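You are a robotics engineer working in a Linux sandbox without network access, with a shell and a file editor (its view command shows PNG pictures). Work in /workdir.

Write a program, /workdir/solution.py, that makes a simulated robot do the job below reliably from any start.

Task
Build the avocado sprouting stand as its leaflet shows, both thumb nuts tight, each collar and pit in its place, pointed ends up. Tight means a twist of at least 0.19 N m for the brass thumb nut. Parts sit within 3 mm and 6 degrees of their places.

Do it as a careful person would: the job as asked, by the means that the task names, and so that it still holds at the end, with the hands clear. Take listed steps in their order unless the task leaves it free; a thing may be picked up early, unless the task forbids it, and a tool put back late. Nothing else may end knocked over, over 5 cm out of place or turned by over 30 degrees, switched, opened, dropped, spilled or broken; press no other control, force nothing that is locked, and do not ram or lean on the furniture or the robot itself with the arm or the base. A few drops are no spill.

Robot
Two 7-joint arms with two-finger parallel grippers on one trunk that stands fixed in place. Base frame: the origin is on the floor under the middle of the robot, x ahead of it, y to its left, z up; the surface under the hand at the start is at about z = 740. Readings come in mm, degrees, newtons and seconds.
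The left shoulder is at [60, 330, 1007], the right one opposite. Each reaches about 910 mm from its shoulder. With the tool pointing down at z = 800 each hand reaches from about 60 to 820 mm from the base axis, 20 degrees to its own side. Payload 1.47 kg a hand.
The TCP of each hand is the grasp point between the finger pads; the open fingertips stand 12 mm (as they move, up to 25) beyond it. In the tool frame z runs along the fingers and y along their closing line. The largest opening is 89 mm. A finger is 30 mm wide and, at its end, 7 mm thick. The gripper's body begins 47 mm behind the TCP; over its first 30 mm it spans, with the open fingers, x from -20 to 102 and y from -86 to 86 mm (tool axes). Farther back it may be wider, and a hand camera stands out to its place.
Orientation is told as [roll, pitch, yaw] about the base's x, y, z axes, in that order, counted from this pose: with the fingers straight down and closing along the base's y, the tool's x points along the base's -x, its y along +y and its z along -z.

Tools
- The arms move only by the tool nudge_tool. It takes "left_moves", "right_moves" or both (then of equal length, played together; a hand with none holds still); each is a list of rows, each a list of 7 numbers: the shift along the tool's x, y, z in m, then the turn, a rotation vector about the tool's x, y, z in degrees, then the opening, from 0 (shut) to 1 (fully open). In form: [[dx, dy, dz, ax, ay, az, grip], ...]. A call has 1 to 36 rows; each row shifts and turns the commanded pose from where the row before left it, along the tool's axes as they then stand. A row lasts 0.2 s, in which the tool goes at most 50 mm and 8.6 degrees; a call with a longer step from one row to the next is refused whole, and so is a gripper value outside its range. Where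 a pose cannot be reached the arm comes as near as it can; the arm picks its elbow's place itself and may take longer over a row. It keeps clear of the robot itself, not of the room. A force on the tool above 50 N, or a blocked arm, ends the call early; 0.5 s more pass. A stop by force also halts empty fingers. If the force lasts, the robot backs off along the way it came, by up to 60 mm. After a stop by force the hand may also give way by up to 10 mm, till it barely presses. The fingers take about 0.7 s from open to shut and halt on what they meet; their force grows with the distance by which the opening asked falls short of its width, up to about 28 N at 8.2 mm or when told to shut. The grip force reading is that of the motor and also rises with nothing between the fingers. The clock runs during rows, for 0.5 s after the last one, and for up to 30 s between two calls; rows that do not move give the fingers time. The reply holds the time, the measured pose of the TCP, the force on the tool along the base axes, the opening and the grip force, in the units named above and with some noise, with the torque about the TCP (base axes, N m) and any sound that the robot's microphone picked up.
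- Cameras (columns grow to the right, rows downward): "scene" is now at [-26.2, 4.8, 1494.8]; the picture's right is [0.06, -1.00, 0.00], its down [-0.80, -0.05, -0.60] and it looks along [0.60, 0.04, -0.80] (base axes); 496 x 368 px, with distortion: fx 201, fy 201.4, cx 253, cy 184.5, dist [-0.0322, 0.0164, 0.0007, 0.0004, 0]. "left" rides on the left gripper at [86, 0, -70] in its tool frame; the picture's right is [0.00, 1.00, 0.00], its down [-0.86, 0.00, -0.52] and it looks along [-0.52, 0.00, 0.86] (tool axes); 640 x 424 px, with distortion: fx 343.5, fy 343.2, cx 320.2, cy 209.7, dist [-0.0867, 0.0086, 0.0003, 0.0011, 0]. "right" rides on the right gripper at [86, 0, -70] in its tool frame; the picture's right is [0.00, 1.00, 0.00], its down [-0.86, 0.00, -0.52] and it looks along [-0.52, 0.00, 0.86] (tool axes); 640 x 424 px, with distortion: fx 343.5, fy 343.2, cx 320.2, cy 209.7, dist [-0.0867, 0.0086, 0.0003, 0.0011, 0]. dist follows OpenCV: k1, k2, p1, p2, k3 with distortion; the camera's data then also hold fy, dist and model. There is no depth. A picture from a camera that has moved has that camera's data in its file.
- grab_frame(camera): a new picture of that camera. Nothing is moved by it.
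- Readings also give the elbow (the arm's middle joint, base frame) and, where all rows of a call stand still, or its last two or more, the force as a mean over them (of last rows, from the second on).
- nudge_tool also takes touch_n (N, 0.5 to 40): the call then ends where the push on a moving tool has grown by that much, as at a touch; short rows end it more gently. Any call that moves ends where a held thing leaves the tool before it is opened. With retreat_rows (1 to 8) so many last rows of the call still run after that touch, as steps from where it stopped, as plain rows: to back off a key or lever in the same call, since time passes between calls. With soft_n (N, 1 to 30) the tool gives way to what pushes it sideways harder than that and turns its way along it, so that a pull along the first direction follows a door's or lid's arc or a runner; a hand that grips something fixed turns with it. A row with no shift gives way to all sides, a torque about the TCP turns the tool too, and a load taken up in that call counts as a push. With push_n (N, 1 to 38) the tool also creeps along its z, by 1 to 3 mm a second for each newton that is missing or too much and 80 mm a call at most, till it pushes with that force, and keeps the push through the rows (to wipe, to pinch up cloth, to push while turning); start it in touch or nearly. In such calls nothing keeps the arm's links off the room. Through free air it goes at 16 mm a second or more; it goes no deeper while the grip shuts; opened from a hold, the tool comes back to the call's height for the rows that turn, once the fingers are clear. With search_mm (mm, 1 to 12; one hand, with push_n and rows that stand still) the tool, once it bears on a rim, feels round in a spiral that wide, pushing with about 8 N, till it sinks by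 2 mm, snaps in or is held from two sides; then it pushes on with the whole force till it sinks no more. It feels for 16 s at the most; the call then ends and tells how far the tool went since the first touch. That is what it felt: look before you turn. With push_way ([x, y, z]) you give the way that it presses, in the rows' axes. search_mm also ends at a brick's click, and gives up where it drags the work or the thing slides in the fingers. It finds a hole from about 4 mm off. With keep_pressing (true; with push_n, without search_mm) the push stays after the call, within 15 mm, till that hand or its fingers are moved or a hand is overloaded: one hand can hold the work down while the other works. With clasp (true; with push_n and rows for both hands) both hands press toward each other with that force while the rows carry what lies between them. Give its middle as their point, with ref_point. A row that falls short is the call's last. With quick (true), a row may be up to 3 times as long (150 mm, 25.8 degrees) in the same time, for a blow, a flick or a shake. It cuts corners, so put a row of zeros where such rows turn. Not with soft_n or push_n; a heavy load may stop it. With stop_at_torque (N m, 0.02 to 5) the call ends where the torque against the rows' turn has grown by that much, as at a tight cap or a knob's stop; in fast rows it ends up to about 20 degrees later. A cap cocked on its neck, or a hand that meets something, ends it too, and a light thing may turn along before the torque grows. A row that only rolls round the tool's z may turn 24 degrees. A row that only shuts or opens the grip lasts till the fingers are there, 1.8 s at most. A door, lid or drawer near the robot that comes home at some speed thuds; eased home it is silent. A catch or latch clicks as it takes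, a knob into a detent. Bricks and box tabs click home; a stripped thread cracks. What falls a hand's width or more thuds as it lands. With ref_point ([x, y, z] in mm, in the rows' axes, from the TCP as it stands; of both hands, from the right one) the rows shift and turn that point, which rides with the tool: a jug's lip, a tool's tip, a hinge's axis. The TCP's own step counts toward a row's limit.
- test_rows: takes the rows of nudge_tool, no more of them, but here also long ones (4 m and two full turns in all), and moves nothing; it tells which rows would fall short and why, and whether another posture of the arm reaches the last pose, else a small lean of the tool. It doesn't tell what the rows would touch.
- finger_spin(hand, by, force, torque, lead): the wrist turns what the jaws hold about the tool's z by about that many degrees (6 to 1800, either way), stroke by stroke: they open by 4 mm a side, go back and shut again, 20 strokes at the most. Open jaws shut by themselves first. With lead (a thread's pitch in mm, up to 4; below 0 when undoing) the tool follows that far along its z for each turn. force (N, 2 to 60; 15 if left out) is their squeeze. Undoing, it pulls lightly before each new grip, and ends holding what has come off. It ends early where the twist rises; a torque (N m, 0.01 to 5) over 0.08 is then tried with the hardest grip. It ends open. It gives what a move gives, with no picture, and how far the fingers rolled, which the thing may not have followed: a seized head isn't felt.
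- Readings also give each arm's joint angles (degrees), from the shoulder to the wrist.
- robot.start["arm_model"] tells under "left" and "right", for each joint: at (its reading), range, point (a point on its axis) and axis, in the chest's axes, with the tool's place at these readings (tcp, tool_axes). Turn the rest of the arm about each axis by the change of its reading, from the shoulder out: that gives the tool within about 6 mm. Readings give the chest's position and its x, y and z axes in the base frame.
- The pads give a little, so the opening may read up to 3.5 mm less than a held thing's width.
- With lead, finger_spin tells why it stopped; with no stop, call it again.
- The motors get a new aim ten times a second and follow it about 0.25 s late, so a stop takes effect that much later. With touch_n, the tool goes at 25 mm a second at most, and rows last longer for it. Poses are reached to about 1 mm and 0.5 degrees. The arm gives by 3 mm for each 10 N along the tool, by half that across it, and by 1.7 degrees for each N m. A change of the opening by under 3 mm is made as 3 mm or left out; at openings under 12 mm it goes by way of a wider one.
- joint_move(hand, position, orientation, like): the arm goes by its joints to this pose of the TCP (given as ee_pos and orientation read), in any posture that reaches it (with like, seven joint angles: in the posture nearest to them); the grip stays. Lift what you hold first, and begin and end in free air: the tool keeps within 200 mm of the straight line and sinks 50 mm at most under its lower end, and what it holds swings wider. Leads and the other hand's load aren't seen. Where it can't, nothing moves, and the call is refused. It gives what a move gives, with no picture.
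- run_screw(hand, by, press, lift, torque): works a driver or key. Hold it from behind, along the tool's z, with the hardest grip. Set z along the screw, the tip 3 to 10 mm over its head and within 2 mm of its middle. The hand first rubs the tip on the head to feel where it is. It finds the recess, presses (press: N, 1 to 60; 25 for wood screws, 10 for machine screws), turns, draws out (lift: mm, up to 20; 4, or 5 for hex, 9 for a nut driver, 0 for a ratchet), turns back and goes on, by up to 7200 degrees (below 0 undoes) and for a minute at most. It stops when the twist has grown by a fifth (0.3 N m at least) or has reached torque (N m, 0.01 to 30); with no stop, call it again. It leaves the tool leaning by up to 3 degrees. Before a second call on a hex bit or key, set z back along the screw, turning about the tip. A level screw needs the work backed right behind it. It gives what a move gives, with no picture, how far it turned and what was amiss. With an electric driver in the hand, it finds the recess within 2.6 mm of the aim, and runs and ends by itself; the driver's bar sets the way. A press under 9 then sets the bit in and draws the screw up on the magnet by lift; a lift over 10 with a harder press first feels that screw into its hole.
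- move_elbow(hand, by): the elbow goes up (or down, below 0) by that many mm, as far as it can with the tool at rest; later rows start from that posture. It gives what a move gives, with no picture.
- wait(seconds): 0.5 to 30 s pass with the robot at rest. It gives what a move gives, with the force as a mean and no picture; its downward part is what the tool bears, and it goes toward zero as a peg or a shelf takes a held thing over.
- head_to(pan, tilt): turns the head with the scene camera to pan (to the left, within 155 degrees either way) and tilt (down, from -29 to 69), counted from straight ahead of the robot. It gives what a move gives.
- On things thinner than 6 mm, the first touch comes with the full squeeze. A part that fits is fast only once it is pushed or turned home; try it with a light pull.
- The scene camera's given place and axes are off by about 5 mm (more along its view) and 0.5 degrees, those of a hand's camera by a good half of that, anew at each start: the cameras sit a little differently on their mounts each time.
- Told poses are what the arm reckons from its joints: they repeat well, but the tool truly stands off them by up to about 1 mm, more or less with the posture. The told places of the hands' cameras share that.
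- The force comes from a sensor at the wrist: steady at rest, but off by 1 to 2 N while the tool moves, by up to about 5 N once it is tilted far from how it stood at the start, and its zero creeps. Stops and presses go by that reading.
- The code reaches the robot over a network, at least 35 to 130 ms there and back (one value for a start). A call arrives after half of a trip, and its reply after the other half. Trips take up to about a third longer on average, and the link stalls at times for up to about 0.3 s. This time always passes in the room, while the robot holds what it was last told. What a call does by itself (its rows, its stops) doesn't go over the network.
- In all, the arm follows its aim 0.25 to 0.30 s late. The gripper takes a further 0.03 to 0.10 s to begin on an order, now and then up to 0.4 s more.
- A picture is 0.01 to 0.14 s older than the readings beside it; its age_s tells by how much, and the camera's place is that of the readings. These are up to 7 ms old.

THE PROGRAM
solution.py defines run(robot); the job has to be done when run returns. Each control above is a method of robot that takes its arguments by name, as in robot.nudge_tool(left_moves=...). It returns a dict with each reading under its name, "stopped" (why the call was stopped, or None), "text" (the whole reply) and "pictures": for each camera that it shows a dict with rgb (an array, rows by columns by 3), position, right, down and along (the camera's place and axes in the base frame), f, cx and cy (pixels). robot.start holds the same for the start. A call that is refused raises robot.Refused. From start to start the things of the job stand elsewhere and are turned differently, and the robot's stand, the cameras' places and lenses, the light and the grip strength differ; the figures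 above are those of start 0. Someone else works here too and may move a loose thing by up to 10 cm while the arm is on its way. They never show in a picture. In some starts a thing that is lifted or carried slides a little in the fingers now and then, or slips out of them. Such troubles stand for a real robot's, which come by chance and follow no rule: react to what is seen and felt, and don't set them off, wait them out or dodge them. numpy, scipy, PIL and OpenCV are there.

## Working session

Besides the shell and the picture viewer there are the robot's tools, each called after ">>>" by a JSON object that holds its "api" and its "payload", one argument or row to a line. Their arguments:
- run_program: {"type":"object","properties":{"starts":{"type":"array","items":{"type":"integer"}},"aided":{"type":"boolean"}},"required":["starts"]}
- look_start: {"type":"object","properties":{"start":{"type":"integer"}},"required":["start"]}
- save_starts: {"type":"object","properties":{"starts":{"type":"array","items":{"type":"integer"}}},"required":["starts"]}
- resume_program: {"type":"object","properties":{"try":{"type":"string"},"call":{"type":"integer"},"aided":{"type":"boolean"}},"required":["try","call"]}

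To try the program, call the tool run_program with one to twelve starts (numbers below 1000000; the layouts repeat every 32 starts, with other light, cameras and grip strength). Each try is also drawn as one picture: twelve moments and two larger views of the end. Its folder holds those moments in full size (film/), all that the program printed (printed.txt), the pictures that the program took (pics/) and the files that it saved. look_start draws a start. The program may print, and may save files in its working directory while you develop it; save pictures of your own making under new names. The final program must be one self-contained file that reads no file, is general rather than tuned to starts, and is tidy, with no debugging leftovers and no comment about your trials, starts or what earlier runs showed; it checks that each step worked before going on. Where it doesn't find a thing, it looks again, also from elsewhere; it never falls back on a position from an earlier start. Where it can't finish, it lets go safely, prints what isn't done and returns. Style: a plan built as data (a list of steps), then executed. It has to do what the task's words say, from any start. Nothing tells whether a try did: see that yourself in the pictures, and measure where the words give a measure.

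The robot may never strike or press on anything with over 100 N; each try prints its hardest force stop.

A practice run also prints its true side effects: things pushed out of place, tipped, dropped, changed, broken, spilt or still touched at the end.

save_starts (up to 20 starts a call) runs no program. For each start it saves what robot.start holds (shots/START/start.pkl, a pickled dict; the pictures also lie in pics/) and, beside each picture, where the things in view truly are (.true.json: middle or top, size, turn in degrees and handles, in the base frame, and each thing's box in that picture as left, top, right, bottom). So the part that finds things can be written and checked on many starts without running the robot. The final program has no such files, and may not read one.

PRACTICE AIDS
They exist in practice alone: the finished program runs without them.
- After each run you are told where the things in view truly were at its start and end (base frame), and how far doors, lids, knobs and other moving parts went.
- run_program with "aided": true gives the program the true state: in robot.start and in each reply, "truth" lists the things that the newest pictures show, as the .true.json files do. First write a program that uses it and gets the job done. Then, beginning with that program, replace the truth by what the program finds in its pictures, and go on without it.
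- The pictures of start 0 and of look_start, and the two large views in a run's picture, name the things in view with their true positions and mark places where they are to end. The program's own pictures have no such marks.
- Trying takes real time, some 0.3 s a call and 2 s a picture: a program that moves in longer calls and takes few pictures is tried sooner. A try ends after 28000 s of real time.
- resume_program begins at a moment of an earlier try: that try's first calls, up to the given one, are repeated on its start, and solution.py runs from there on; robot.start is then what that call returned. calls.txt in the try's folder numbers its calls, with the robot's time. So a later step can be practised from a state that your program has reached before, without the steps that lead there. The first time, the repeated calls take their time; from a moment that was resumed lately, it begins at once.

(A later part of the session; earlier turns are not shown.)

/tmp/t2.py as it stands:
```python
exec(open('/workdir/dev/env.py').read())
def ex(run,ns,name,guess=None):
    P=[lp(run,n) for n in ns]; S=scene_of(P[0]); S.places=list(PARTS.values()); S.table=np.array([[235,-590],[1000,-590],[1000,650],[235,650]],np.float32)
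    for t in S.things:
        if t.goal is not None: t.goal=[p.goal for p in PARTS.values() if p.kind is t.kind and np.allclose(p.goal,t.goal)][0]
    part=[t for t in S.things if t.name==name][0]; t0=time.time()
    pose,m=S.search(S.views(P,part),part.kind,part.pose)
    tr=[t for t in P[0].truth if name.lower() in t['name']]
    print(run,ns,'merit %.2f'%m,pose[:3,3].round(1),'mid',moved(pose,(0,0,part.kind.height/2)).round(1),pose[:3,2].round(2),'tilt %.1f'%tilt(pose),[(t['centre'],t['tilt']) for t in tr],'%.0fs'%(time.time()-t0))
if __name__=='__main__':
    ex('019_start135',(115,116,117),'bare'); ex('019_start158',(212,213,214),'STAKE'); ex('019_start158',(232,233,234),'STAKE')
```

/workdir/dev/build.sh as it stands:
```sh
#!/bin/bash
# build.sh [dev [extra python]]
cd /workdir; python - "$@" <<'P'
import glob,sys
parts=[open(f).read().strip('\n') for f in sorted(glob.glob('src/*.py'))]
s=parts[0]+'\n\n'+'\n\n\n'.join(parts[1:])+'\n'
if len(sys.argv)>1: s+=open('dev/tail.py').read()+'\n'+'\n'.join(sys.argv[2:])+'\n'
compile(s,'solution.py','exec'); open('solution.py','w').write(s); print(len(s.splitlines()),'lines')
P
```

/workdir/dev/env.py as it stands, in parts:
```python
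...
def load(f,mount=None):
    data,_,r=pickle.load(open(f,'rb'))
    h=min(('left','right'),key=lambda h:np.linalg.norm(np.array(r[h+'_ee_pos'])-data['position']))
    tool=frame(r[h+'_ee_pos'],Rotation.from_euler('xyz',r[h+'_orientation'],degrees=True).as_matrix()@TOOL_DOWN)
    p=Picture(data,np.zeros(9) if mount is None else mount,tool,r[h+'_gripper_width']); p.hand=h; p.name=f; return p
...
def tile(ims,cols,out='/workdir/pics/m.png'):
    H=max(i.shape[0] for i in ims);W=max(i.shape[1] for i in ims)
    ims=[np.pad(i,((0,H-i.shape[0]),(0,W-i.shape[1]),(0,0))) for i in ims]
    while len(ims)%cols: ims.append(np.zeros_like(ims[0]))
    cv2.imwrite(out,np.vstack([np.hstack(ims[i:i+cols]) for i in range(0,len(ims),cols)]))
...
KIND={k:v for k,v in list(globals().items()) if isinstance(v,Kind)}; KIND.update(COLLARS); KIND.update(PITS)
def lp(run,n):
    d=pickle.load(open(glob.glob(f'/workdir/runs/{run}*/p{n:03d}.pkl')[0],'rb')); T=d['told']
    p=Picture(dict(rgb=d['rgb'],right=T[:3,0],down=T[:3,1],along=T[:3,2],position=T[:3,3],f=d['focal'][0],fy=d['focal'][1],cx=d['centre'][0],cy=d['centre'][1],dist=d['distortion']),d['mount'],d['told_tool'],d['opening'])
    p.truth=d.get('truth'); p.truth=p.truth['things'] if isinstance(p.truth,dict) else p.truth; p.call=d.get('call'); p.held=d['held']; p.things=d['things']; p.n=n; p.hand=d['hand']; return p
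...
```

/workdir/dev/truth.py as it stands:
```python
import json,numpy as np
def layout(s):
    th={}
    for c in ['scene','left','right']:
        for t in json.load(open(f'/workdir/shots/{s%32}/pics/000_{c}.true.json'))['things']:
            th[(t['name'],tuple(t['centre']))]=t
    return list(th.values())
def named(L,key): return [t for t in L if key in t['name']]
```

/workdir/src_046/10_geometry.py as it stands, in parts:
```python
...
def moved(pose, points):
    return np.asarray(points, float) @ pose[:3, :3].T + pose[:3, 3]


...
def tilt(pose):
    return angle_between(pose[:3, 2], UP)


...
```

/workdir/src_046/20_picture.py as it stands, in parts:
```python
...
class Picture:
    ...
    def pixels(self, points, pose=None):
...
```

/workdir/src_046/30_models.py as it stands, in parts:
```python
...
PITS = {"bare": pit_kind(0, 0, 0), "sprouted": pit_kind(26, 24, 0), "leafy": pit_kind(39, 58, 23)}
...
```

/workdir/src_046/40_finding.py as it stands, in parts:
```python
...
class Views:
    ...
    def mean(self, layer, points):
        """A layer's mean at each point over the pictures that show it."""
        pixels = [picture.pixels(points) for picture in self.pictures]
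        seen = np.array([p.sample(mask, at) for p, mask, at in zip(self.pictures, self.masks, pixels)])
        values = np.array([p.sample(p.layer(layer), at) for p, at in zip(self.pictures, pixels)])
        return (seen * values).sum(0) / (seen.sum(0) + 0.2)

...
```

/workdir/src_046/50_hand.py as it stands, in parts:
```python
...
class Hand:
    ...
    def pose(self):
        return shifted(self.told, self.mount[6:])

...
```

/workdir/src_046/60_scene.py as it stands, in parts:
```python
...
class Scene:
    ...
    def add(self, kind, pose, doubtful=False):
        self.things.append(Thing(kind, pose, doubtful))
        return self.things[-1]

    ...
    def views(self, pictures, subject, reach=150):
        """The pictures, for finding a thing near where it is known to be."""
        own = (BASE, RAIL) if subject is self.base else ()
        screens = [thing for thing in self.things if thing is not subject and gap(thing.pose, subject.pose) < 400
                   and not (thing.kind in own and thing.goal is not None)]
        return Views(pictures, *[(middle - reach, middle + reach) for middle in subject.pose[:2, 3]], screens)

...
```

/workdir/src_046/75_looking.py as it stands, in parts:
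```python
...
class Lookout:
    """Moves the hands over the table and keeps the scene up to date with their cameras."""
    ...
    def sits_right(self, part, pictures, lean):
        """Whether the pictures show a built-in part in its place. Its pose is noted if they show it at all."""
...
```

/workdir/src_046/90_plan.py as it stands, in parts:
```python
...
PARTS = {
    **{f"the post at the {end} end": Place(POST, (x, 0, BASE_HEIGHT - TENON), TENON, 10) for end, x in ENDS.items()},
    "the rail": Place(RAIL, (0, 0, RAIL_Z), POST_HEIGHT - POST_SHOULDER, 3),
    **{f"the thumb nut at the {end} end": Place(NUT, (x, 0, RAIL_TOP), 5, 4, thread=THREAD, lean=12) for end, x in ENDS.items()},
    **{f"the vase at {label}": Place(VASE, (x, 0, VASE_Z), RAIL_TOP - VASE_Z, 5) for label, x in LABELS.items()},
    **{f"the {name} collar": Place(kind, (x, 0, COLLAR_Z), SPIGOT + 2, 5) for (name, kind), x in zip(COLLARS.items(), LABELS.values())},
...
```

```bash
cd /workdir; cat dev/env.py; echo ------; cat dev/lean1.py; echo ------; cat dev/leans.py; echo -----; cat dev/tail.py; grep -h -A1 VIEWS runs/053_start532/log.txt | head -20; nproc
```

```text
import sys,glob,pickle,os,time,json
sys.path.insert(0,'/workdir/dev')
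for _f in sorted(glob.glob('/workdir/src/*.py')): exec(compile(open(_f).read(),_f,'exec'))
from truth import layout,named
np.set_printoptions(precision=2,suppress=True,linewidth=200)
def load(f,mount=None):
    data,_,r=pickle.load(open(f,'rb'))
    h=min(('left','right'),key=lambda h:np.linalg.norm(np.array(r[h+'_ee_pos'])-data['position']))
    tool=frame(r[h+'_ee_pos'],Rotation.from_euler('xyz',r[h+'_orientation'],degrees=True).as_matrix()@TOOL_DOWN)
    p=Picture(data,np.zeros(9) if mount is None else mount,tool,r[h+'_gripper_width']); p.hand=h; p.name=f; return p
def draw(p,pose,edges,matches=None,scale=2,im=None):
    if im is None: im=cv2.resize(p.rgb[:,:,::-1].copy(),None,fx=scale,fy=scale,interpolation=cv2.INTER_CUBIC)
    f=lambda u:(int((u[0]+.5)*scale),int((u[1]+.5)*scale))
    for e in edges:
        for u in p.pixels(moved(pose,e.points)): cv2.circle(im,f(np.clip(u,-5000,5000)),1,(0,255,0),-1)
    if matches is not None:
        for u in matches.targets: cv2.circle(im,f(u),1,(0,0,255),-1)
    return im
def tile(ims,cols,out='/workdir/pics/m.png'):
    H=max(i.shape[0] for i in ims);W=max(i.shape[1] for i in ims)
    ims=[np.pad(i,((0,H-i.shape[0]),(0,W-i.shape[1]),(0,0))) for i in ims]
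    while len(ims)%cols: ims.append(np.zeros_like(ims[0]))
    cv2.imwrite(out,np.vstack([np.hstack(ims[i:i+cols]) for i in range(0,len(ims),cols)]))
def dd(s): return f'/workdir/runs/007_start33' if s==33 else f'/workdir/runs/008_start{s}'
SURV=(33,34,35,39,41,42,48,50,55)
def survey(s,cal=False,names=('near','far','midfar','midnear')):
    C=pickle.load(open('/workdir/dev/cal.pkl','rb')); out=[]
    for h in ('left','right'):
        m=np.r_[C[(s,h)][0],0,0,0] if cal else np.zeros(9)
        out+=[load(f'{dd(s)}/{h}_{n}.pkl',m) for n in names if os.path.exists(f'{dd(s)}/{h}_{n}.pkl')]
    return out
KIND={k:v for k,v in list(globals().items()) if isinstance(v,Kind)}; KIND.update(COLLARS); KIND.update(PITS)
def lp(run,n):
    d=pickle.load(open(glob.glob(f'/workdir/runs/{run}*/p{n:03d}.pkl')[0],'rb')); T=d['told']
    p=Picture(dict(rgb=d['rgb'],right=T[:3,0],down=T[:3,1],along=T[:3,2],position=T[:3,3],f=d['focal'][0],fy=d['focal'][1],cx=d['centre'][0],cy=d['centre'][1],dist=d['distortion']),d['mount'],d['told_tool'],d['opening'])
    p.truth=d.get('truth'); p.truth=p.truth['things'] if isinstance(p.truth,dict) else p.truth; p.call=d.get('call'); p.held=d['held']; p.things=d['things']; p.n=n; p.hand=d['hand']; return p
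def six(T): return np.r_[T[:3,3],rotation_vector(T[:3,:3])]

def scene_of(p):
    S=Scene()
    for n,T,g in p.things:
        t=S.add(KIND[n],T); t.goal=g; t.name=n
        if n=='BASE': S.base=t
    return S
def pics(run): return sorted(int(f[-7:-4]) for f in glob.glob(glob.glob(f'/workdir/runs/{run}*')[0]+'/p[0-9]*.pkl'))
------
import sys; sys.path.insert(0,'/workdir/dev')
from leans import *
lines={l.split()[0]:l for l in open('/workdir/dev/ends.txt')}
rows=[]
for a in sys.argv[1:]:
    s,i=a.split(':'); i=int(i); s,ag,sc,C,pairs=setup(lines[s]); k=list(PITS.values())[i]; mine=pairs[i]
    col=sc.built(list(COLLARS.values())[i])[0]
    cp,ca=sc.views(mine,col).measure(col.kind,col.pose,(1.5,1.5,.02,.02,.02,1)); print(a,'collar',C[i],cp[:2,3].round(2),round(ca,2)); col.pose=cp
    V=sc.views(mine,sc.built(k)[0]); res=[]
    for c in [cp[:2,3],C[i]]+[cp[:2,3]+d for d in ((.5,0),(-.5,0),(0,.5),(0,-.5))]:
        pose,m=V.study(k,flat(*c,TABLE+PIT_Z),(1,1,1,8,8,8)); res.append(pose); print('  lean %.1f'%tilt(pose),np.degrees(pose[:2,2]).round(1),'belly',(moved(pose,(0,0,PIT_BELLY))-(*cp[:2,3],TABLE+PIT_Z+PIT_BELLY)).round(2),round(m,2))
    ims=[]
    for p in mine:
        c=p.pixels(moved(res[0],(0,0,30))).astype(int); Z=5; w=40; h=45
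        raw=cv2.resize(cv2.getRectSubPix(p.rgb[:,:,::-1].copy(),(2*w+1,2*h+1),tuple(map(float,c))),None,fx=Z,fy=Z,interpolation=cv2.INTER_CUBIC); im=raw.copy()
        for pose,colr in ((flat(*cp[:2,3],TABLE+PIT_Z),(255,255,0)),(res[1],(0,0,255))):
            for e in k.all_edges(p,pose):
                for q in p.pixels(moved(pose,e.points)): cv2.circle(im,tuple(((q-c+(w,h)+.5)*Z).astype(int)),1,colr,-1)
        ims+=[raw,im]
    rows.append(np.hstack(ims))
cv2.imwrite('/workdir/pics/m.png',np.vstack(rows))
------
import sys,glob,json,pickle; sys.path.insert(0,'/workdir')
from solution import *
from multiprocessing import Pool
cv2.setNumThreads(1)
def seats(s):
    class R: start=pickle.load(open(f'/workdir/shots/{s}/start.pkl','rb'))
    L=Link(R); return [inverse(Hand(L,n,k).told)@Picture(R.start['pictures'][n],np.zeros(9)).told for n,k in (('left',1),('right',-1))]
def load(f,mounts,S):
    d=json.load(open(f[:-3]+'json')); d['rgb']=cv2.imread(f)[:,:,::-1].copy(); i=int(f.endswith('right.png'))
    p=Picture(d,mounts[i],None,FULL_OPENING); p.told_tool=p.told@inverse(S[i]); p.file=f; return p
def calibrated(s):
    r=glob.glob(f'/workdir/runs/0[45]?_start{s}')[-1]; fs=sorted(glob.glob(r+'/pics/*.png'))[3:]; mounts=[np.zeros(9),np.zeros(9)]; S=seats(s)
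    ps=[load(f,mounts,S) for f in fs[:16]]; b=Scene().chart(ps[:8]).find_base()[0]
    b,ag=calibrate(ps[8:]+ps[2:4]+ps[6:8],mounts,flat(*b[:2,3],TABLE,heading(b[:,0])))
    return fs,mounts,S,ag
def setup(l):
    g=[np.array(x.split(),float) for x in l.split('|')]; s=int(g[0][0]); C=g[4].reshape(3,2)
    fs,mounts,S,ag=calibrated(s); ps=[load(f,mounts,S) for f in fs[-6:]]
    sc=Scene(list(PARTS.values())); sc.base=sc.add(BASE,flat(*g[0][1:3],TABLE,g[0][3]))
    for pl in PARTS.values(): sc.add(pl.kind,sc.base.pose@pl.goal).goal=pl.goal
    for k,c in zip(COLLARS.values(),C): sc.built(k)[0].pose=flat(*c,TABLE+COLLAR_Z)
    pairs=sorted([ps[:2],ps[2:4],ps[4:]],key=lambda q:sum((inverse(sc.base.pose)@p.told_tool)[0,3] for p in q))
    return s,ag,sc,C,pairs
def one(l):
    s,ag,sc,C,pairs=setup(l); out=[]
    for k,c,mine in zip(PITS.values(),C,pairs):
        pose,m=sc.views(mine,sc.built(k)[0]).study(k,flat(*c,TABLE+PIT_Z),(1,1,1,8,8,8))
        out.append('| lean %4.1f fit %.1f '%(tilt(pose),m))
    return s,ag,out
if __name__=='__main__':
  with Pool(4) as P:
    for s,ag,o in P.imap(one,open('/workdir/dev/ends.txt').readlines()): print(s,'cal %.2f'%ag,*o,flush=True)
-----


# ======== development only
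import pickle, time, traceback
_LOG=open('log.txt','w')
def log(*a): print(*a,file=_LOG,flush=True)
np.set_printoptions(precision=1,suppress=True,linewidth=200)
NAME={id(v):k for k,v in list(globals().items()) if isinstance(v,Kind)}; NAME.update({id(v):k for d in (COLLARS,PITS) for k,v in d.items()})
_N={'call':0,'pic':0,'B':None}
def six(T): return np.r_[T[:3,3],rotation_vector(T[:3,:3])]
_call=Link.call
def call(self,control,**a):
    r=_call(self,control,**a); _N['call']+=1
    h=a.get('hand') or ('left' if 'left_moves' in a else 'right')
    o={k:(np.round(v,2).tolist() if k=='push_way' else v) for k,v in a.items() if 'moves' not in k and k not in('hand','like','position','orientation')}
    hand=[x for x in _N['B'].hands if x.name==h][0]
    log(f"  #{_N['call']} t{r['time_s']:.0f} {h[0]} {control[:6]} n{len(a.get(h+'_moves',[]))} {o or ''} p{hand.pose[:3,3]} a{tool_angles(hand.pose[:3,:3])} F{np.array(r[h+'_ft_force'])} w{r[h+'_gripper_width']}",('STOP '+str(r['stopped']).replace('the force on the tool changed by as much as was asked','touch').split('; the commanded')[0].replace('stopped in ','').replace(' (left hand)','').replace(' (right hand)','')) if r['stopped'] else '', 'q%s'%np.array(r[h+'_joint angles']).round().astype(int) if len(a.get(h+'_moves',[]))>7 else '')
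    if control=='finger_spin' and not _N.get('fs'): _N['fs']=1; log(r['text'].replace('\n',' | '), [k for k in r if not k.startswith(('left','right'))])
    extra=[l for l in r['text'].split('\n') if not l.startswith(('left_','right_','time_s','chest','head'))and l.strip()]
    if extra and ('push_n' in a or control=='finger_spin' or any('sound' in l or 'hear' in l for l in extra)): log('      ',' | '.join(extra)[:500], 'M',r[h+'_moment'])
    return r
Link.call=call
_picture=Hand.picture
def picture(self):
    p=_picture(self); _N['call']+=1; _N['pic']+=1; p.n=_N['pic']
    pickle.dump(dict(rgb=p.rgb,told=p.told,told_tool=p.told_tool,focal=p.focal,centre=p.centre,distortion=p.distortion,mount=p.mount.copy(),opening=p.opening,hand=self.name,
        truth=_N.get('truth'),call=_N['call'],held=(NAME[id(self.part.kind)],self.hold) if self.part else None,things=[(NAME[id(t.kind)],t.pose,t.goal) for t in _N['B'].scene.things]),open('p%03d.pkl'%p.n,'wb'))
    return p
Hand.picture=picture
_grab=None
def _wrap(cls,name,before=None,after=None):
    f=getattr(cls,name)
    def g(self,*a,**k):
        if before: before(self,*a,**k)
        r=f(self,*a,**k)
        if after: after(self,r,*a,**k)
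        return r
    setattr(cls,name,g)
def _spy(s,r,*a):
    _N['B']=s; g=r.grab_frame
    def grab(**k):
        x=g(**k); _N['truth']=x.get('truth'); return x
    try: r.grab_frame=grab
    except Exception as e: log('nospy',e)
_wrap(Builder,'__init__',before=_spy)
_KIND={NAME[id(v)]:v for v in [*[v for v in list(globals().values()) if isinstance(v,Kind)],*COLLARS.values(),*PITS.values()]}
def _dump(b,st,tag='s'):
    i=list(PARTS.values()).index(st); _N['step']=i; log('STEP',i,list(PARTS)[i],'t%.1f'%b.link.reply['time_s'],'cpu %.0f'%time.process_time())
    th=[(NAME[id(t.kind)],{k:v for k,v in vars(t).items() if k not in('kind','bounded','boxes')}) for t in b.scene.things]
    pickle.dump(dict(t=b.link.reply['time_s'],things=th,table=b.scene.table,clutter=b.scene.clutter,slid={NAME[id(k)]:v for k,v in b.scene.slid.items()},hands=[dict(mount=h.mount,seats=h.seats,aim=h.aim,asked=h.asked) for h in b.hands]),open(tag+'%02d.pkl'%i,'wb'))
def _load(b,blob):
    import base64
    d=pickle.loads(base64.b64decode(blob)); b.scene.table=d['table']; b.scene.clutter=d.get('clutter',b.scene.clutter); _N['on']=True; b.scene.slid.update({_KIND[k]:v for k,v in d.get('slid',{}).items()})
    for n,v in d['things']:
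        t=b.scene.add(_KIND[n],v['pose']); vars(t).update(v)
        if t.goal is not None: t.goal=[p.goal for p in PARTS.values() if p.kind is t.kind and np.allclose(p.goal,t.goal)][0]
        if n=='BASE': b.scene.base=t
    for h,v in zip(b.hands,d['hands']): vars(h).update(v); h.aim=v.get('aim',h.pose)
_wrap(Builder,'build_in',before=_dump)
_wrap(Scene,'take_stock',before=lambda s,*a,**k:_N.update(on=False),after=lambda s,r,*a,**k:(_N.update(on=True),log('STOCK',[(NAME[id(t.kind)],*t.pose[:3,3].round().astype(int).tolist()) for t in s.things if t.goal is None],[h.mount for h in _N['B'].hands])))
_wrap(Builder,'lower',before=lambda s,h,t,*d,**k:(_N.update(pk=0),log('    home',(t@inverse(h.hold))[:3,3])),after=lambda s,r,h,t,*d,**k:log('LOWER',NAME[id(h.part.kind)],r,'pecks',_N['pk'],(h.pose@h.hold-t)[:3,3],'tilt %.1f'%angle_between((h.pose@h.hold)[:3,2],t[:3,2])))
_np=next_peck
def next_peck(m): _N['pk']+=1; return _np(m)
def _tt(p):
    th=_N.get('truth'); th=th['things'] if isinstance(th,dict) else th or []
    c=moved(p.pose,(0,0,p.kind.middle)); key={'STAKE':'stake','NUT':'nut','VASE':'glass','POST':'post','RAIL':'vase rail'}.get(NAME[id(p.kind)],NAME[id(p.kind)])
    t=sorted([t for t in th if key in t['name']],key=lambda t:np.linalg.norm(c-t['centre']))
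    return 'TRUE t%s %s'%(t[0]['tilt'],t[0]['centre']) if t else ''
_wrap(Builder,'poise',after=lambda s,r,h,t:log('POISE',r,(h.pose@h.hold@frame((0,0,17))-t@frame((0,0,17)))[:3,3].round(2).tolist(),'lean',np.degrees((h.pose@h.hold)[:2,2]),'seat',t[:3,3],'nominal',(t-s.scene.base.pose@list(PARTS.values())[_N['step']].goal)[:2,3]))
_wrap(Builder,'sits_right',after=lambda s,r,p,P,l:log('SITS',NAME[id(p.kind)],bool(r),len(P),(p.pose-s.scene.base.pose@p.goal)[:3,3],'tilt %.1f'%tilt(p.pose),np.degrees(p.pose[:2,2]),_tt(p)))
_wrap(Builder,'examine',after=lambda s,r,p:log('EXAMINED',NAME[id(p.kind)],r,'OVERTURNED'*p.overturned,p.pose[:3,3],p.pose[:3,2],_tt(p)))
def _lf(tag):
    def f(v,r,kind,pose,*a,**k):
        if _N.get('on') and len(v.pictures)<=3:
            c=(0,0,kind.low); log(f"    {tag} {NAME[id(kind)]} p{[p.n for p in v.pictures]} ag{r[1]:.2f} at{r[0][:3,3]} d{moved(r[0],c)-moved(pose,c)} r{rotation_vector(r[0][:3,:3]@pose[:3,:3].T)}")
    return f
_wrap(Views,'study',after=_lf('study')); _wrap(Views,'measure',after=lambda v,r,k,*a:_lf('meas')(v,r,k,*a) if k in(BASE,STAND) else None)
_wrap(Builder,"measure_hold",after=lambda s,r,h,p,*a:log(f"    hold p{p.n} {a} ag{r[1]:.2f}",as_six(inverse(h.pad())@r[0]@inverse(h.hold)@h.pad())))
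_st=Builder.sight_tip
def _sight(s,h,p,*a):
    a0=(p.tool@h.hold)[:3,3]; _st(s,h,p,*a); log(f'    tip p{p.n}',(p.tool@h.hold)[:3,3]-a0,'from hole',((p.tool@h.hold)[:3,3]-moved(s.scene.base.pose,(*STAKE_SPOT,RAIL_TOP))))
Builder.sight_tip=_sight
_lm=(lambda s,m,*a:log('  NO MOVE') if not m else log(f"  MOVE {NAME[id(m.part.kind)]} {m.part.pose[:3,3]} {m.hand.name} final={m.final} to {m.goal[:3,3]} cost {m.cost:.0f}",*[f'{tool_angles(x.tool[:3,:3]).round()} c{x.cost:.0f}' for x in (m.pick,m.place)]))
_wrap(Planner,'next_move',after=_lm); _wrap(Planner,'room_making',after=_lm)
_wrap(Planner,'pressing',after=_lm); _wrap(Builder,'put_back',before=lambda b:log('PUT BACK',b.scene.slid[RACK],b.scene.slid[HOLDER]))
_wrap(Builder,'make_room',before=lambda b:_dump(b,b.scene.places[0],'r'))
import sys
_wrap(Builder,'recover',before=lambda b:log(traceback.format_exc()) if sys.exc_info()[0] not in (None,Trouble) else None)
_init=Trouble.__init__
def _ti(self,*a): log('TROUBLE',*a); _init(self,*a)
Trouble.__init__=_ti
PLAN[:]=[(n,(lambda b,*x,f=a.__name__:getattr(b,f)(*x)),x) for n,a,x in PLAN]
_run=run
def run(robot):
    try: _run(robot); log('END t%.0f cpu %.0f pics %d'%(_N['B'].link.reply['time_s'],time.process_time(),_N['pic']))
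    except Exception:
        log(traceback.format_exc()); print(traceback.format_exc()[-90:])
    try:
        r=robot.grab_frame(camera='scene'); th=r.get('truth')
        if th:
            th=th['things'] if isinstance(th,dict) else th
            pickle.dump(th,open('truth_end.pkl','wb'))
    except Exception as e: log('notruth',e)
VIEWS bare right {140: 94, 110: 95, 70: 96, -70: 97, -110: 98, -140: 99} TRUE t0 [640.0, 38.0, 874.0]
    meas STAND p[95, 98] ag0.77 at[644.2 -39.  740. ] d[ 0.6  0.3 -0. ] r[-0.  -0.  -0.1]
--
VIEWS sprouted right {140: 104, 110: 105, 70: 106, -70: 107, -110: 108, -140: 109} TRUE t6 [644.0, -39.0, 871.0]
    meas STAND p[105, 108] ag0.67 at[643.8 -38.6 740. ] d[-0.6  0.5 -0. ] r[ 0.   0.  -0.2]
--
VIEWS sprouted right {-140: 114, -110: 115, -70: 116, 70: 117, 110: 118, 140: 119} TRUE t2 [644.0, -39.0, 871.0]
    meas STAND p[115, 118] ag0.73 at[644.5 -39.3 740. ] d[ 0.4 -0.1 -0. ] r[-0.   0.  -0.1]
--
VIEWS leafy right {-140: 131, -110: 132, -70: 133, 70: 134, 110: 135, 140: 136} TRUE t2 [651.0, -115.0, 893.0]
    meas STAND p[132, 135] ag0.83 at[644.3 -38.7 740. ] d[ 0.8  1.1 -0. ] r[ 0.   0.  -0.1]
--
VIEWS bare right {140: 221, 110: 222, 70: 223, -70: 224, -110: 225, -140: 226} TRUE t0 [640.0, 38.0, 874.0]
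    meas STAND p[222, 225] ag0.81 at[644.1 -38.7 740. ] d[-0.5  0.6 -0. ] r[-0.   0.  -0.1]
--
VIEWS sprouted right {-140: 227, -110: 228, -70: 229, 70: 230, 110: 231, 140: 232} TRUE t2 [644.0, -39.0, 871.0]
    meas STAND p[228, 231] ag0.80 at[644.4 -38.9 740. ] d[ 0.2 -0.2  0. ] r[-0.  0. -0.]
--
VIEWS leafy right {140: 233, 110: 234, 70: 235, -70: 236, -110: 237, -140: 238} TRUE t92 [501.0, -127.0, 765.0]
    meas STAND p[234, 237] ag0.85 at[644.2 -39.2 740. ] d[-0.1 -0.3 -0. ] r[ 0.  0. -0.]
2
```

```bash
cd /workdir; cat > dev/t_views.py <<'P'
exec(open('/workdir/dev/env.py').read())
import re,types
from multiprocessing import Pool
cv2.setNumThreads(1)
SETS=[(-110,110),(-140,140),(-70,70),(-70,140),(-140,70),(-110,140),(-140,-70,110),(-140,70,140),(-140,-70,70,140)]
jobs=[]
for f in sorted(glob.glob('/workdir/runs/053_start*/log.txt')):
    run=f.split('/')[-2]
    for l in open(f):
        m=re.match(r'VIEWS (\w+) (\w+) (\{.*\}) TRUE t(\d+)',l)
        if m and int(m[4])<30: jobs.append((run,m[1],eval(m[3]),int(m[4])))
def one(j):
    run,kind,P,t=j; ps={k:lp(run,n) for k,n in P.items()}; out=[]
    for S in SETS:
        sc=Scene(list(PARTS.values()))
        for n,T,g in ps[110].things:
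            th=sc.add(KIND[n],T); th.goal=g
            if n=='BASE': sc.base=th
        part=[x for x in sc.things if x.kind is PITS[kind]][0]
        L=Lookout.__new__(Lookout); L.scene=sc
        ok=L.sits_right(part,[ps[k] for k in S],99)
        out.append((tilt(part.pose),*np.degrees(part.pose[:2,2]),ok))
    return j,out
if __name__=='__main__':
    t0=time.time(); R=[]
    with Pool(2) as Pl:
        for j,o in Pl.imap(one,jobs):
            R.append((j,o)); print(j[0][-3:],'%-8s'%j[1],'true',j[3],' '.join('%4.1f%s'%(x[0],' ' if x[3] else '!') for x in o),flush=True)
    pickle.dump(R,open('/tmp/views.pkl','wb'))
    T=np.array([j[3] for j,o in R]); E=np.array([[x[0] for x in o] for j,o in R])-T[:,None]
    for i,S in enumerate(SETS): print(S,'mean %.2f sd %.2f min %.1f max %.1f'%(E[:,i].mean(),E[:,i].std(),E[:,i].min(),E[:,i].max()))
    print(time.time()-t0)
P
OMP_NUM_THREADS=1 OPENBLAS_NUM_THREADS=1 timeout 560 python dev/t_views.py; grep -n "LEAN\|lean" src/9*.py src/8*.py | head -40
```

```text
532 bare     true 0  1.3   0.4   0.8   1.1   0.4   0.6   0.8   0.5   0.4 
532 sprouted true 6  6.4   6.6   6.1   6.5   7.0   6.5   6.5   6.7   6.5 
532 sprouted true 2  1.5   0.8   0.9   0.9   1.7   0.8   0.8   1.4   1.0 
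532 leafy    true 2  2.0   1.8   1.6   2.0   1.9   1.8   1.8   1.8   1.8 
532 bare     true 0  2.4   2.9   0.8   3.5   4.7   6.3   3.5   2.9   2.7 
532 sprouted true 2  1.7   0.5   0.6   0.8   1.7   2.5   0.8   1.7   1.6 
532 leafy    true 2  1.9   2.1   2.3   1.2   2.2   1.9   2.1   2.1   2.0 
532 bare     true 0  3.0   0.6   0.6   0.7   0.9   1.2   2.7   0.7   0.8 
532 sprouted true 2  1.6   0.8   1.4   1.1   1.2   3.2   1.0   1.1   1.0 
533 bare     true 3  3.4   7.2   3.0   3.2   7.8   3.0   3.7   3.2   3.4 
533 sprouted true 7  5.9   6.3   6.4   6.3   6.1   6.2   6.0   6.2   6.2 
533 sprouted true 3  3.6   3.2   3.5   3.4   3.9   3.4   3.4   3.4   3.4 
533 leafy    true 4  4.6   4.6   5.1   4.5   4.5   4.5   4.8   4.5   4.6 
533 leafy    true 3  1.4   1.6   2.1   1.6   1.0   1.5   1.4   1.5   1.6 
533 bare     true 3  4.3   4.5   2.8   3.0   3.2   4.0   5.0   4.1   4.2 
533 sprouted true 3  5.6   6.4   3.9   4.1   4.4   4.8   6.9   3.6   3.6 
533 sprouted true 2  4.6   5.8   1.9   4.7   4.6   6.2   3.6   0.8   0.8 
533 sprouted true 2  6.3   1.4   1.7   3.3   1.7   1.2   3.6   1.6   1.6 
533 sprouted true 4  4.8   4.9   6.3   2.4   5.0   5.0   4.8   5.0   5.0 
533 sprouted true 2  0.4   0.6   0.9   5.7   0.4   0.5   0.4   0.7   0.8 
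533 bare     true 3  3.2   4.5   2.5   2.9   2.1   3.7   2.2   1.9   1.5 
533 leafy    true 3  1.6   1.5   2.0   1.5   0.9   1.5   1.4   1.4   1.5 
543 bare     true 1  1.1   0.9   1.1   2.3   0.8   1.4   1.9   0.9   1.7 
543 sprouted true 2  0.6   0.5   0.5   1.2   0.5   0.6   0.5   0.5   0.5 
543 leafy    true 13 13.2  13.4  13.2  13.1  13.1  13.1  13.3  13.2  13.3 
543 leafy    true 1  0.7   0.5   0.8   0.9   0.6   0.7   0.7   0.6   0.7 
543 bare     true 1  1.0   0.9   1.0   1.8   1.3   1.3   0.8   1.0   1.0 
543 sprouted true 2  0.8   0.4   1.4   0.8   0.7   0.4   1.0   0.5   0.5 
543 leafy    true 1  0.6   0.6   0.7   0.3   0.7   0.6   0.5   0.6   0.5 
546 bare     true 1  2.3   1.9   1.1   1.9   1.7   2.6   1.5   1.8   1.7 
546 sprouted true 2  1.0   0.4   1.1   1.3   0.7   0.7   1.1   0.5   0.4 
546 leafy    true 2  0.7   0.7   1.8   0.4   0.8   0.7   1.1   0.8   0.7 
546 bare     true 1  1.9   1.6   0.7   2.4   0.8   2.1   1.6   1.7   1.8 
546 sprouted true 2  1.3   1.2   0.6   0.2   2.6   0.2   0.8   0.6   0.3 
546 leafy    true 2  0.6   0.5   2.3   0.3   0.9   0.6   0.8   0.6   0.6 
552 bare     true 5  5.6   4.5   5.6   3.1   4.5   3.8   5.1   4.0   4.1 
552 bare     true 1  1.5   0.6   1.4   0.7   0.1   0.5   0.4   0.2   0.7 
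552 sprouted true 0  1.5   1.4   1.3   1.7   1.4   1.3   1.4   1.6   1.2 
552 leafy    true 6  5.5   6.1   6.8   5.0   5.9   6.0   6.3   6.6   6.0 
552 leafy    true 3  2.1   2.0   2.2   1.4   3.0   1.8   2.0   2.4   2.4 
552 bare     true 1  0.4   0.4   0.7   0.7   0.7   0.9   0.3   0.5   0.1 
552 sprouted true 0  1.4   1.4   1.6   1.6   1.5   1.5   1.4   1.7   1.6 
552 leafy    true 3  1.9   1.8   2.2   1.8   3.5   1.8   1.7   2.1   2.4 
556 bare     true 2  1.6   1.8   1.8   1.7   1.9   1.8   2.1   1.5   1.8 
556 sprouted true 4  2.6   2.6   2.6   2.6   2.6   2.6   2.6   2.6   2.6 
556 leafy    true 3  2.2   2.4   2.9   2.7   2.4   2.6   2.2   2.4   2.5 
556 bare     true 2  1.7   1.8   1.2   2.0   0.4   2.1   1.5   0.9   1.0 
556 sprouted true 4  2.7   1.9   2.6   2.5   3.3   2.5   2.8   2.3   2.4 
556 leafy    true 3  2.5   2.3   2.4   2.5   2.3   2.5   2.5   2.4   2.6 
559 bare     true 3  2.2   3.7   3.0   4.7   3.1   4.2   2.3   3.5   3.6 
559 sprouted true 4  3.6   3.5   2.8   4.0   3.3   3.8   3.2   3.6   3.5 
559 leafy    true 2  1.3   1.3   1.2   1.2   1.3   1.3   1.3   1.3   1.3 
559 bare     true 3  4.1   2.8   3.1   3.9   3.1   2.6   4.2   2.8   3.0 
559 sprouted true 4  4.1   4.1   4.3   4.0   4.1   4.0   4.4   3.9   4.1 
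559 leafy    true 2  1.3   1.4   1.2   1.1   1.4   1.3   1.3   1.4   1.3 
560 bare     true 1  1.1   0.9   1.0   1.4   0.8   1.2   2.0   0.9   1.8 
560 sprouted true 2  1.1   0.8   0.8   1.0   1.3   0.9   0.8   0.8   0.8 
560 leafy    true 3  2.8   2.6   2.2   3.6   3.0   2.7   2.7   2.7   2.7 
560 bare     true 1  1.0   1.2   1.2   1.9   1.0   0.1   2.3   1.1   2.0 
560 sprouted true 2  0.8   0.8   0.8   0.6   1.8   1.6   0.8   0.8   0.7 
560 leafy    true 3  3.1   3.7   3.4   3.7   3.9   3.5   3.8   3.5   3.6 
(-110, 110) mean 0.02 sd 1.21 min -1.6 max 4.3
(-140, 140) mean -0.09 sd 1.31 min -2.1 max 4.2
(-70, 70) mean -0.20 sd 0.80 min -1.5 max 2.3
(-70, 140) mean -0.05 sd 1.25 min -1.9 max 3.7
(-140, 70) mean -0.03 sd 1.25 min -2.1 max 4.8
(-110, 140) mean -0.03 sd 1.36 min -1.8 max 6.3
(-140, -70, 110) mean -0.03 sd 1.22 min -1.6 max 3.9
(-140, 70, 140) mean -0.31 sd 0.93 min -1.7 max 2.9
(-140, -70, 70, 140) mean -0.27 sd 0.94 min -1.7 max 2.7
186.82457208633423
src/90_plan.py:8:    slack: how near to its seat it has to get. thread: how much further it is screwed. lean: how aslant it may look there.
src/90_plan.py:11:    def __init__(self, kind, spot, depth=0.0, push=0.0, slack=2.5, thread=0.0, lean=5.5):
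src/90_plan.py:13:        self.slack, self.thread, self.lean = slack, thread, lean
src/90_plan.py:18:PIT_PLACES = {f"the {name} pit": Place(kind, (x, 0, PIT_Z), lean=4.3) for (name, kind), x in zip(PITS.items(), LABELS.values())}
src/90_plan.py:22:    **{f"the thumb nut at the {end} end": Place(NUT, (x, 0, RAIL_TOP), 5, 4, thread=THREAD, lean=12) for end, x in ENDS.items()},
src/80_building.py:260:        self.confirm(part, place.lean, hand)
src/80_building.py:306:        """Lift the held part till it is free; a tall one that leans in a hole comes out along its axis."""
src/80_building.py:363:                self.confirm(self.scene.occupant(place), place.lean)
src/80_building.py:423:                self.confirm(self.scene.occupant(place), place.lean + 0.7)
```

```bash
cd /workdir; grep -n "SIDE_VIEWS" -r src src_035 src_040 src_045; sed -n 225,265p src/80_building.py; sed -n 350,440p src/80_building.py
```

```text
src/75_looking.py:3:SIDE_VIEWS = (-110, 110)
src/75_looking.py:91:        return self.look_around(self.nearer_hand(point), point, SIDE_VIEWS, -20)
src_035/75_looking.py:3:SIDE_VIEWS = (-110, 110)
src_035/75_looking.py:86:        return self.look_around(self.nearer_hand(point), point, SIDE_VIEWS, -20)
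src_040/75_looking.py:3:SIDE_VIEWS = (-110, 110)
src_040/75_looking.py:86:        return self.look_around(self.nearer_hand(point), point, SIDE_VIEWS, -20)
src_045/75_looking.py:3:SIDE_VIEWS = (-110, 110)
src_045/75_looking.py:86:        return self.look_around(self.nearer_hand(point), point, SIDE_VIEWS, -20)
    def bring_in(self, move, place):
        """Bring the held part into its place."""
        hand = move.hand

        def seat():
            return self.scene.base.pose @ place.goal @ flat(0, 0, place.thread, move.place.turn)

        for _ in range(3):
            self.pull_out(hand)
            picture = self.hover(hand, seat(), 75.0 * (place.kind in (RAIL, VASE)))
            self.check_stand(picture)
            if place.kind is STAKE:
                self.sight_tip(hand, picture)
            if place.kind.layer == "pit":
                if self.poise(hand, self.measure_collar(place.goal, [picture]) @ flat(0, 0, 0, move.place.turn)):
                    return
            elif self.lower(hand, seat(), place.depth, place.push, place.slack):
                return
        raise Trouble("the part does not go into its place")

    def put_in(self, move, place):
        """Put a part in its place, let go of it and see that it sits right. A nut may be on its stud already."""
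        hand, part = move.hand, move.part
        if move.fetch:
            self.take_over(move)
        else:
            self.take(move)
        seat = self.scene.base.pose @ place.goal
        if not (place.thread and gap(part.pose, seat) < 3 and part.pose[2, 3] < seat[2, 3] + place.thread + 1):
            self.bring_in(move, place)
        if place.thread:
            self.tighten(hand)
        else:
            self.let_go(hand, move.place.opening, move.place.way)
        part.goal, self.stand_just_found = place.goal, False
        self.confirm(part, place.lean, hand)

    def slide(self, move):
        """Grip a board and slide it over the table. What lay against it may roll."""
        hand, board = move.hand, move.part
        step, lying = (move.goal - board.pose)[:3, 3], self.scene.neighbours([board.pose @ frame((x, 0, 0)) for x in (-90, 0, 90)], board)
            self.look_for(self.scene.places[0].kind)
            move = self.planner.room_making(self.scene.places)
            if move:
                self.put_aside(move)
            return not move

        self.persist(attempt)

    def build_in(self, place):
        """Get a part of the right kind into a place, in as many moves as that takes."""

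        def attempt():
            if self.scene.occupant(place):
                self.confirm(self.scene.occupant(place), place.lean)
                return True
            parts = self.look_for(place.kind)
            move = self.planner.next_move(parts, self.scene.base.pose @ place.goal, place.kind is NUT)
            if not move:
                for part in parts + self.scene.neighbours([part.pose for part in parts], None)[:len(parts) + 2]:
                    part.doubtful = True
                raise Trouble("no hand can get at the part")
            if move.final:
                self.put_in(move, place)
            else:
                self.put_aside(move)
            return move.final

        self.persist(attempt)

    def press_home(self, place):
        """Press on a nut with the shut fingers and feel that it is down: a part that jams in the rail may draw it up with its posts."""

        def attempt():
            move = self.planner.pressing(self.scene.occupant(place), self.scene.base.pose @ place.goal)
            if not move:
                raise Trouble("no hand can get at the nut")
            hand, stance = move.hand, move.pick
            hand.asked = 0.0
            self.go(hand, shifted(stance.tool, 40 * stance.way))
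            self.check_stand(hand.picture())
            tool = self.scene.base.pose @ place.goal @ flat(0, 0, 0, stance.turn) @ move.grip.tool
            hand.way_out = stance.way
            hand.move(shifted(tool, 12 * UP))
            hand.move(shifted(tool, -10 * UP), 2.0, touch_n=12)
            if abs(hand.pose[2, 3] - tool[2, 3]) > 3:
                raise Trouble("the posts are not down in the base")
            self.withdraw(hand)
            return True

        self.persist(attempt)

    def put_back(self):
        """Slide the rack and the posts' holder back if they had to go far."""

        def attempt():
            for kind in (RACK, HOLDER):
                if self.scene.astray(kind) > 3:
                    board = self.look_for(kind)[0]
                    move = self.planner.shove(board, lambda limit: 0.0, self.planner.misplacement(board))
                    if not move:
                        raise Trouble("a board cannot be slid back")
                    self.slide(move)
                    return False
            return True

        self.persist(attempt)

    def check_all(self, places):
        """Look at these places once more. If a part has to be put in again, the others are checked anew after it."""
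        pending = list(places)
        for _ in range(6 * len(places)):
            place = pending.pop(0)
            try:
                self.confirm(self.scene.occupant(place), place.lean + 0.7)
            except Trouble:
                self.build_in(place)
                pending = [other for other in places if other is not place]
            if not pending:
                return
        raise Trouble("the parts keep shifting each other")

    def clear_off(self):
        self.recover()
        for hand in self.hands:
            self.park(hand)
```

```bash
cd /workdir; cat > /tmp/v.py <<'P'
exec(open('/workdir/dev/env.py').read())
R=pickle.load(open('/tmp/views.pkl','rb'))
ims=[]
for i in (4,15,17,18):
    (run,kind,P,t),o=R[i]; print(run,kind,t,[tuple(np.round(x[1:3],1).tolist()) for x in o])
    for k in (-140,-110,-70,70,110,140):
        p=lp(run,P[k]); T=[T for n,T,g in p.things if n==kind][0]
        c=p.pixels(moved(T,(0,0,25)))
        ims.append(cv2.resize(cv2.getRectSubPix(p.rgb[:,:,::-1].copy(),(130,130),tuple(map(float,c))),None,fx=2.4,fy=2.4,interpolation=cv2.INTER_CUBIC))
tile(ims,6)
P
python /tmp/v.py
```

```text
053_start532 bare 0 [(-1.9, 1.4), (-0.2, -2.9), (0.2, -0.8), (-2.5, 2.5), (-1.5, -4.4), (-6.1, 1.7), (-1.7, -3.0), (-0.3, -2.9), (-0.6, -2.6)]
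053_start533 sprouted 3 [(-4.2, -3.7), (-1.0, -6.3), (-3.9, 0.1), (-2.0, -3.6), (-4.4, -0.3), (-1.6, -4.5), (-4.4, -5.2), (-3.6, 0.4), (-3.6, 0.4)]
053_start533 sprouted 2 [(-1.6, -6.1), (-1.2, -0.6), (-1.5, -0.9), (-0.0, -3.3), (-1.5, -0.8), (-1.0, -0.7), (-1.3, -3.3), (-1.3, -0.9), (-1.3, -0.9)]
053_start533 sprouted 4 [(-0.1, 4.8), (0.0, 4.9), (-0.2, 6.2), (1.2, 2.1), (-0.7, 5.0), (0.0, 5.0), (-0.1, 4.8), (-0.2, 5.0), (-0.2, 5.0)]
```

View /workdir/pics/m.png

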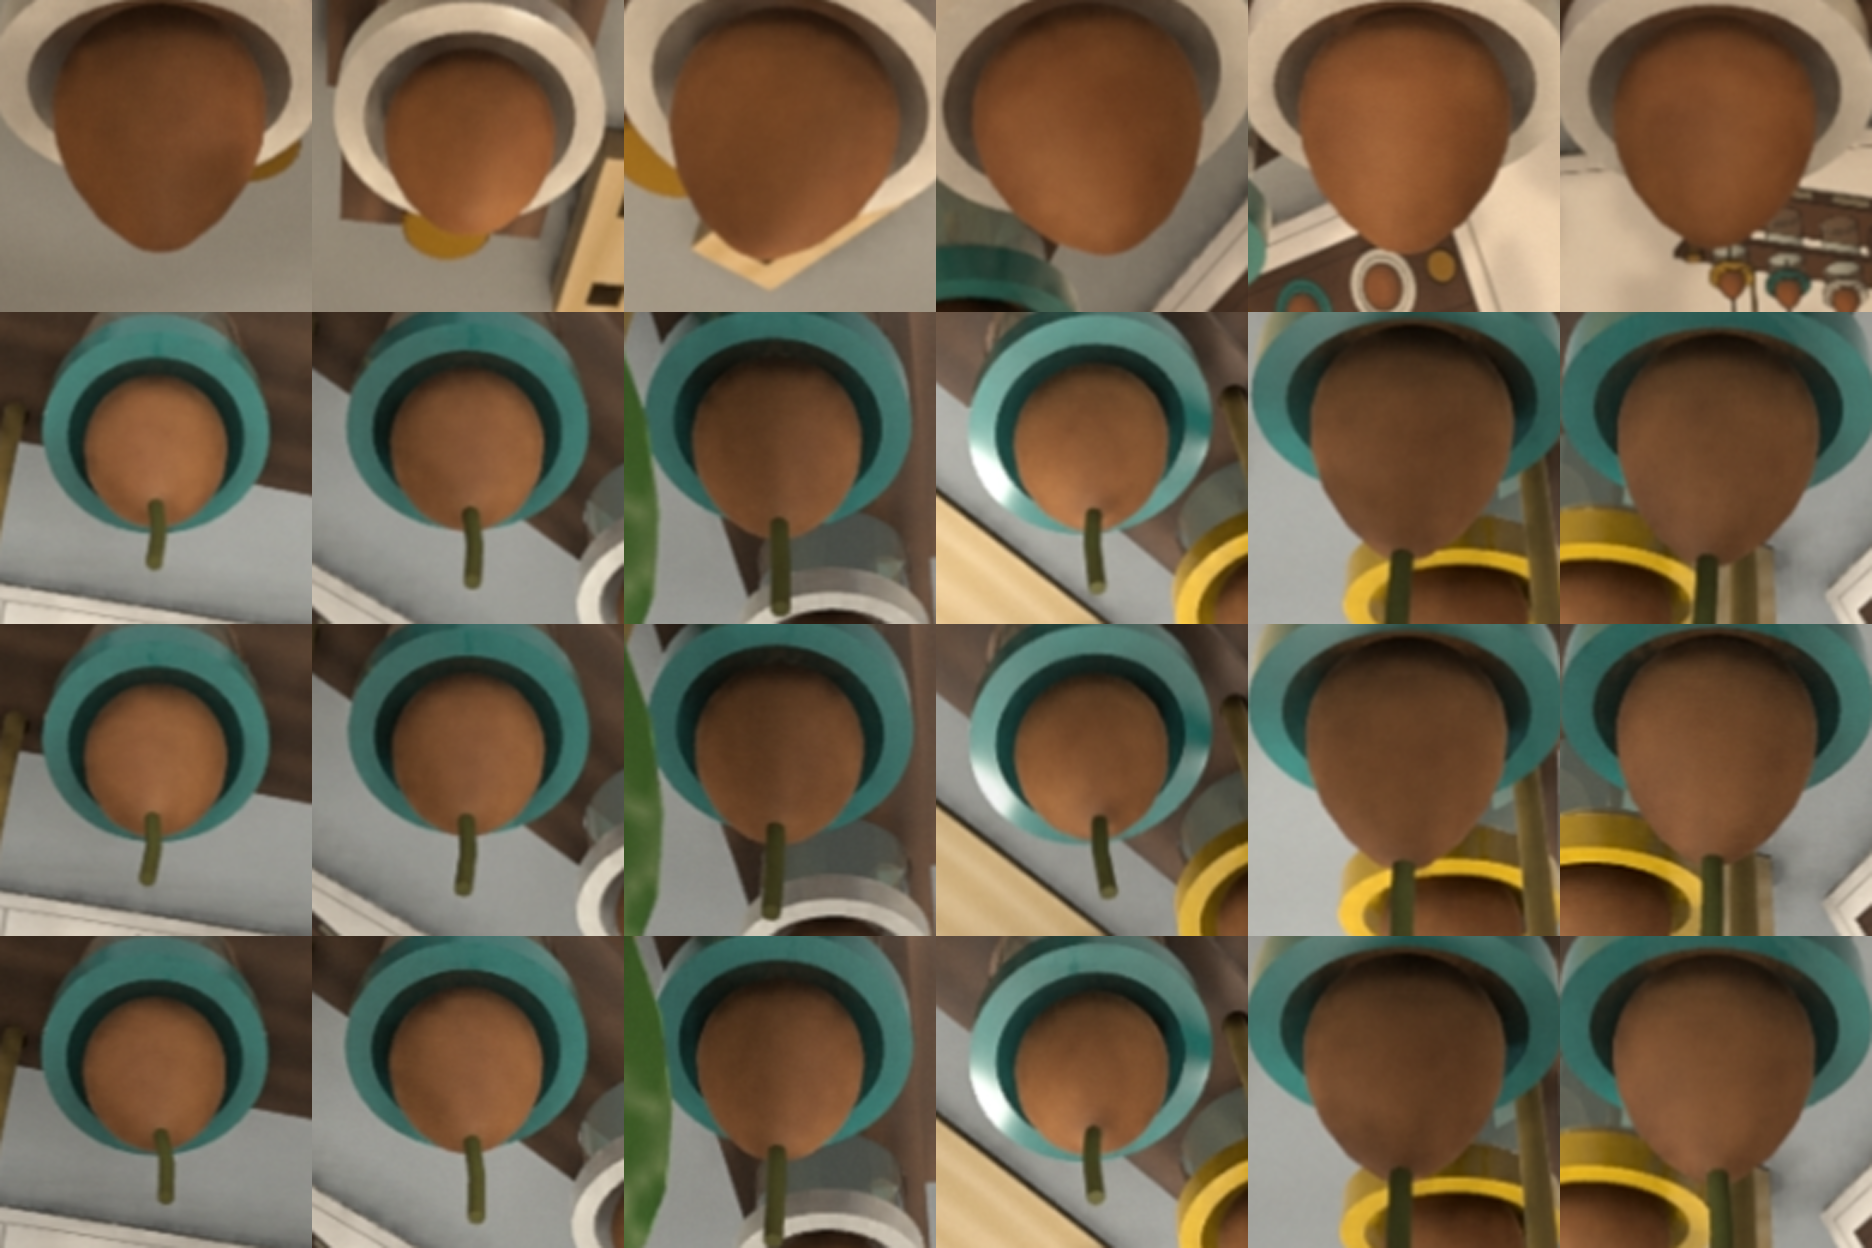

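```bash
cd /workdir; sed -e 's/^SETS=.*/SETS=[(-70,70),(-70,70,110),(-110,-70,70),(-70,70,140),(-140,-70,70),(-110,-70,70,110)]/' -e 's#/tmp/views.pkl#/tmp/views2.pkl#' dev/t_views.py > /tmp/t2.py; OMP_NUM_THREADS=1 OPENBLAS_NUM_THREADS=1 timeout 400 python /tmp/t2.py | tail -8
```

```text
560 leafy    true 3  3.4   3.4   3.0   3.5   3.6   3.2 
(-70, 70) mean -0.20 sd 0.80 min -1.5 max 2.3
(-70, 70, 110) mean -0.32 sd 0.81 min -1.6 max 1.9
(-110, -70, 70) mean -0.20 sd 0.90 min -1.8 max 1.8
(-70, 70, 140) mean -0.36 sd 0.90 min -1.8 max 1.8
(-140, -70, 70) mean -0.20 sd 0.96 min -1.8 max 2.5
(-110, -70, 70, 110) mean -0.30 sd 0.82 min -1.5 max 1.6
153.86419773101807
```

```bash
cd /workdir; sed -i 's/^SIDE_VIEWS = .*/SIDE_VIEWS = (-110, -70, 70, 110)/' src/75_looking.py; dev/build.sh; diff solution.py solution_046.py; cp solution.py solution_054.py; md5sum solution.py
```

```text
2662 lines
1945c1945
< SIDE_VIEWS = (-110, -70, 70, 110)
---
> SIDE_VIEWS = (-110, 110)
683d5b4c3095a5431913d1b90161d432  solution.py
```

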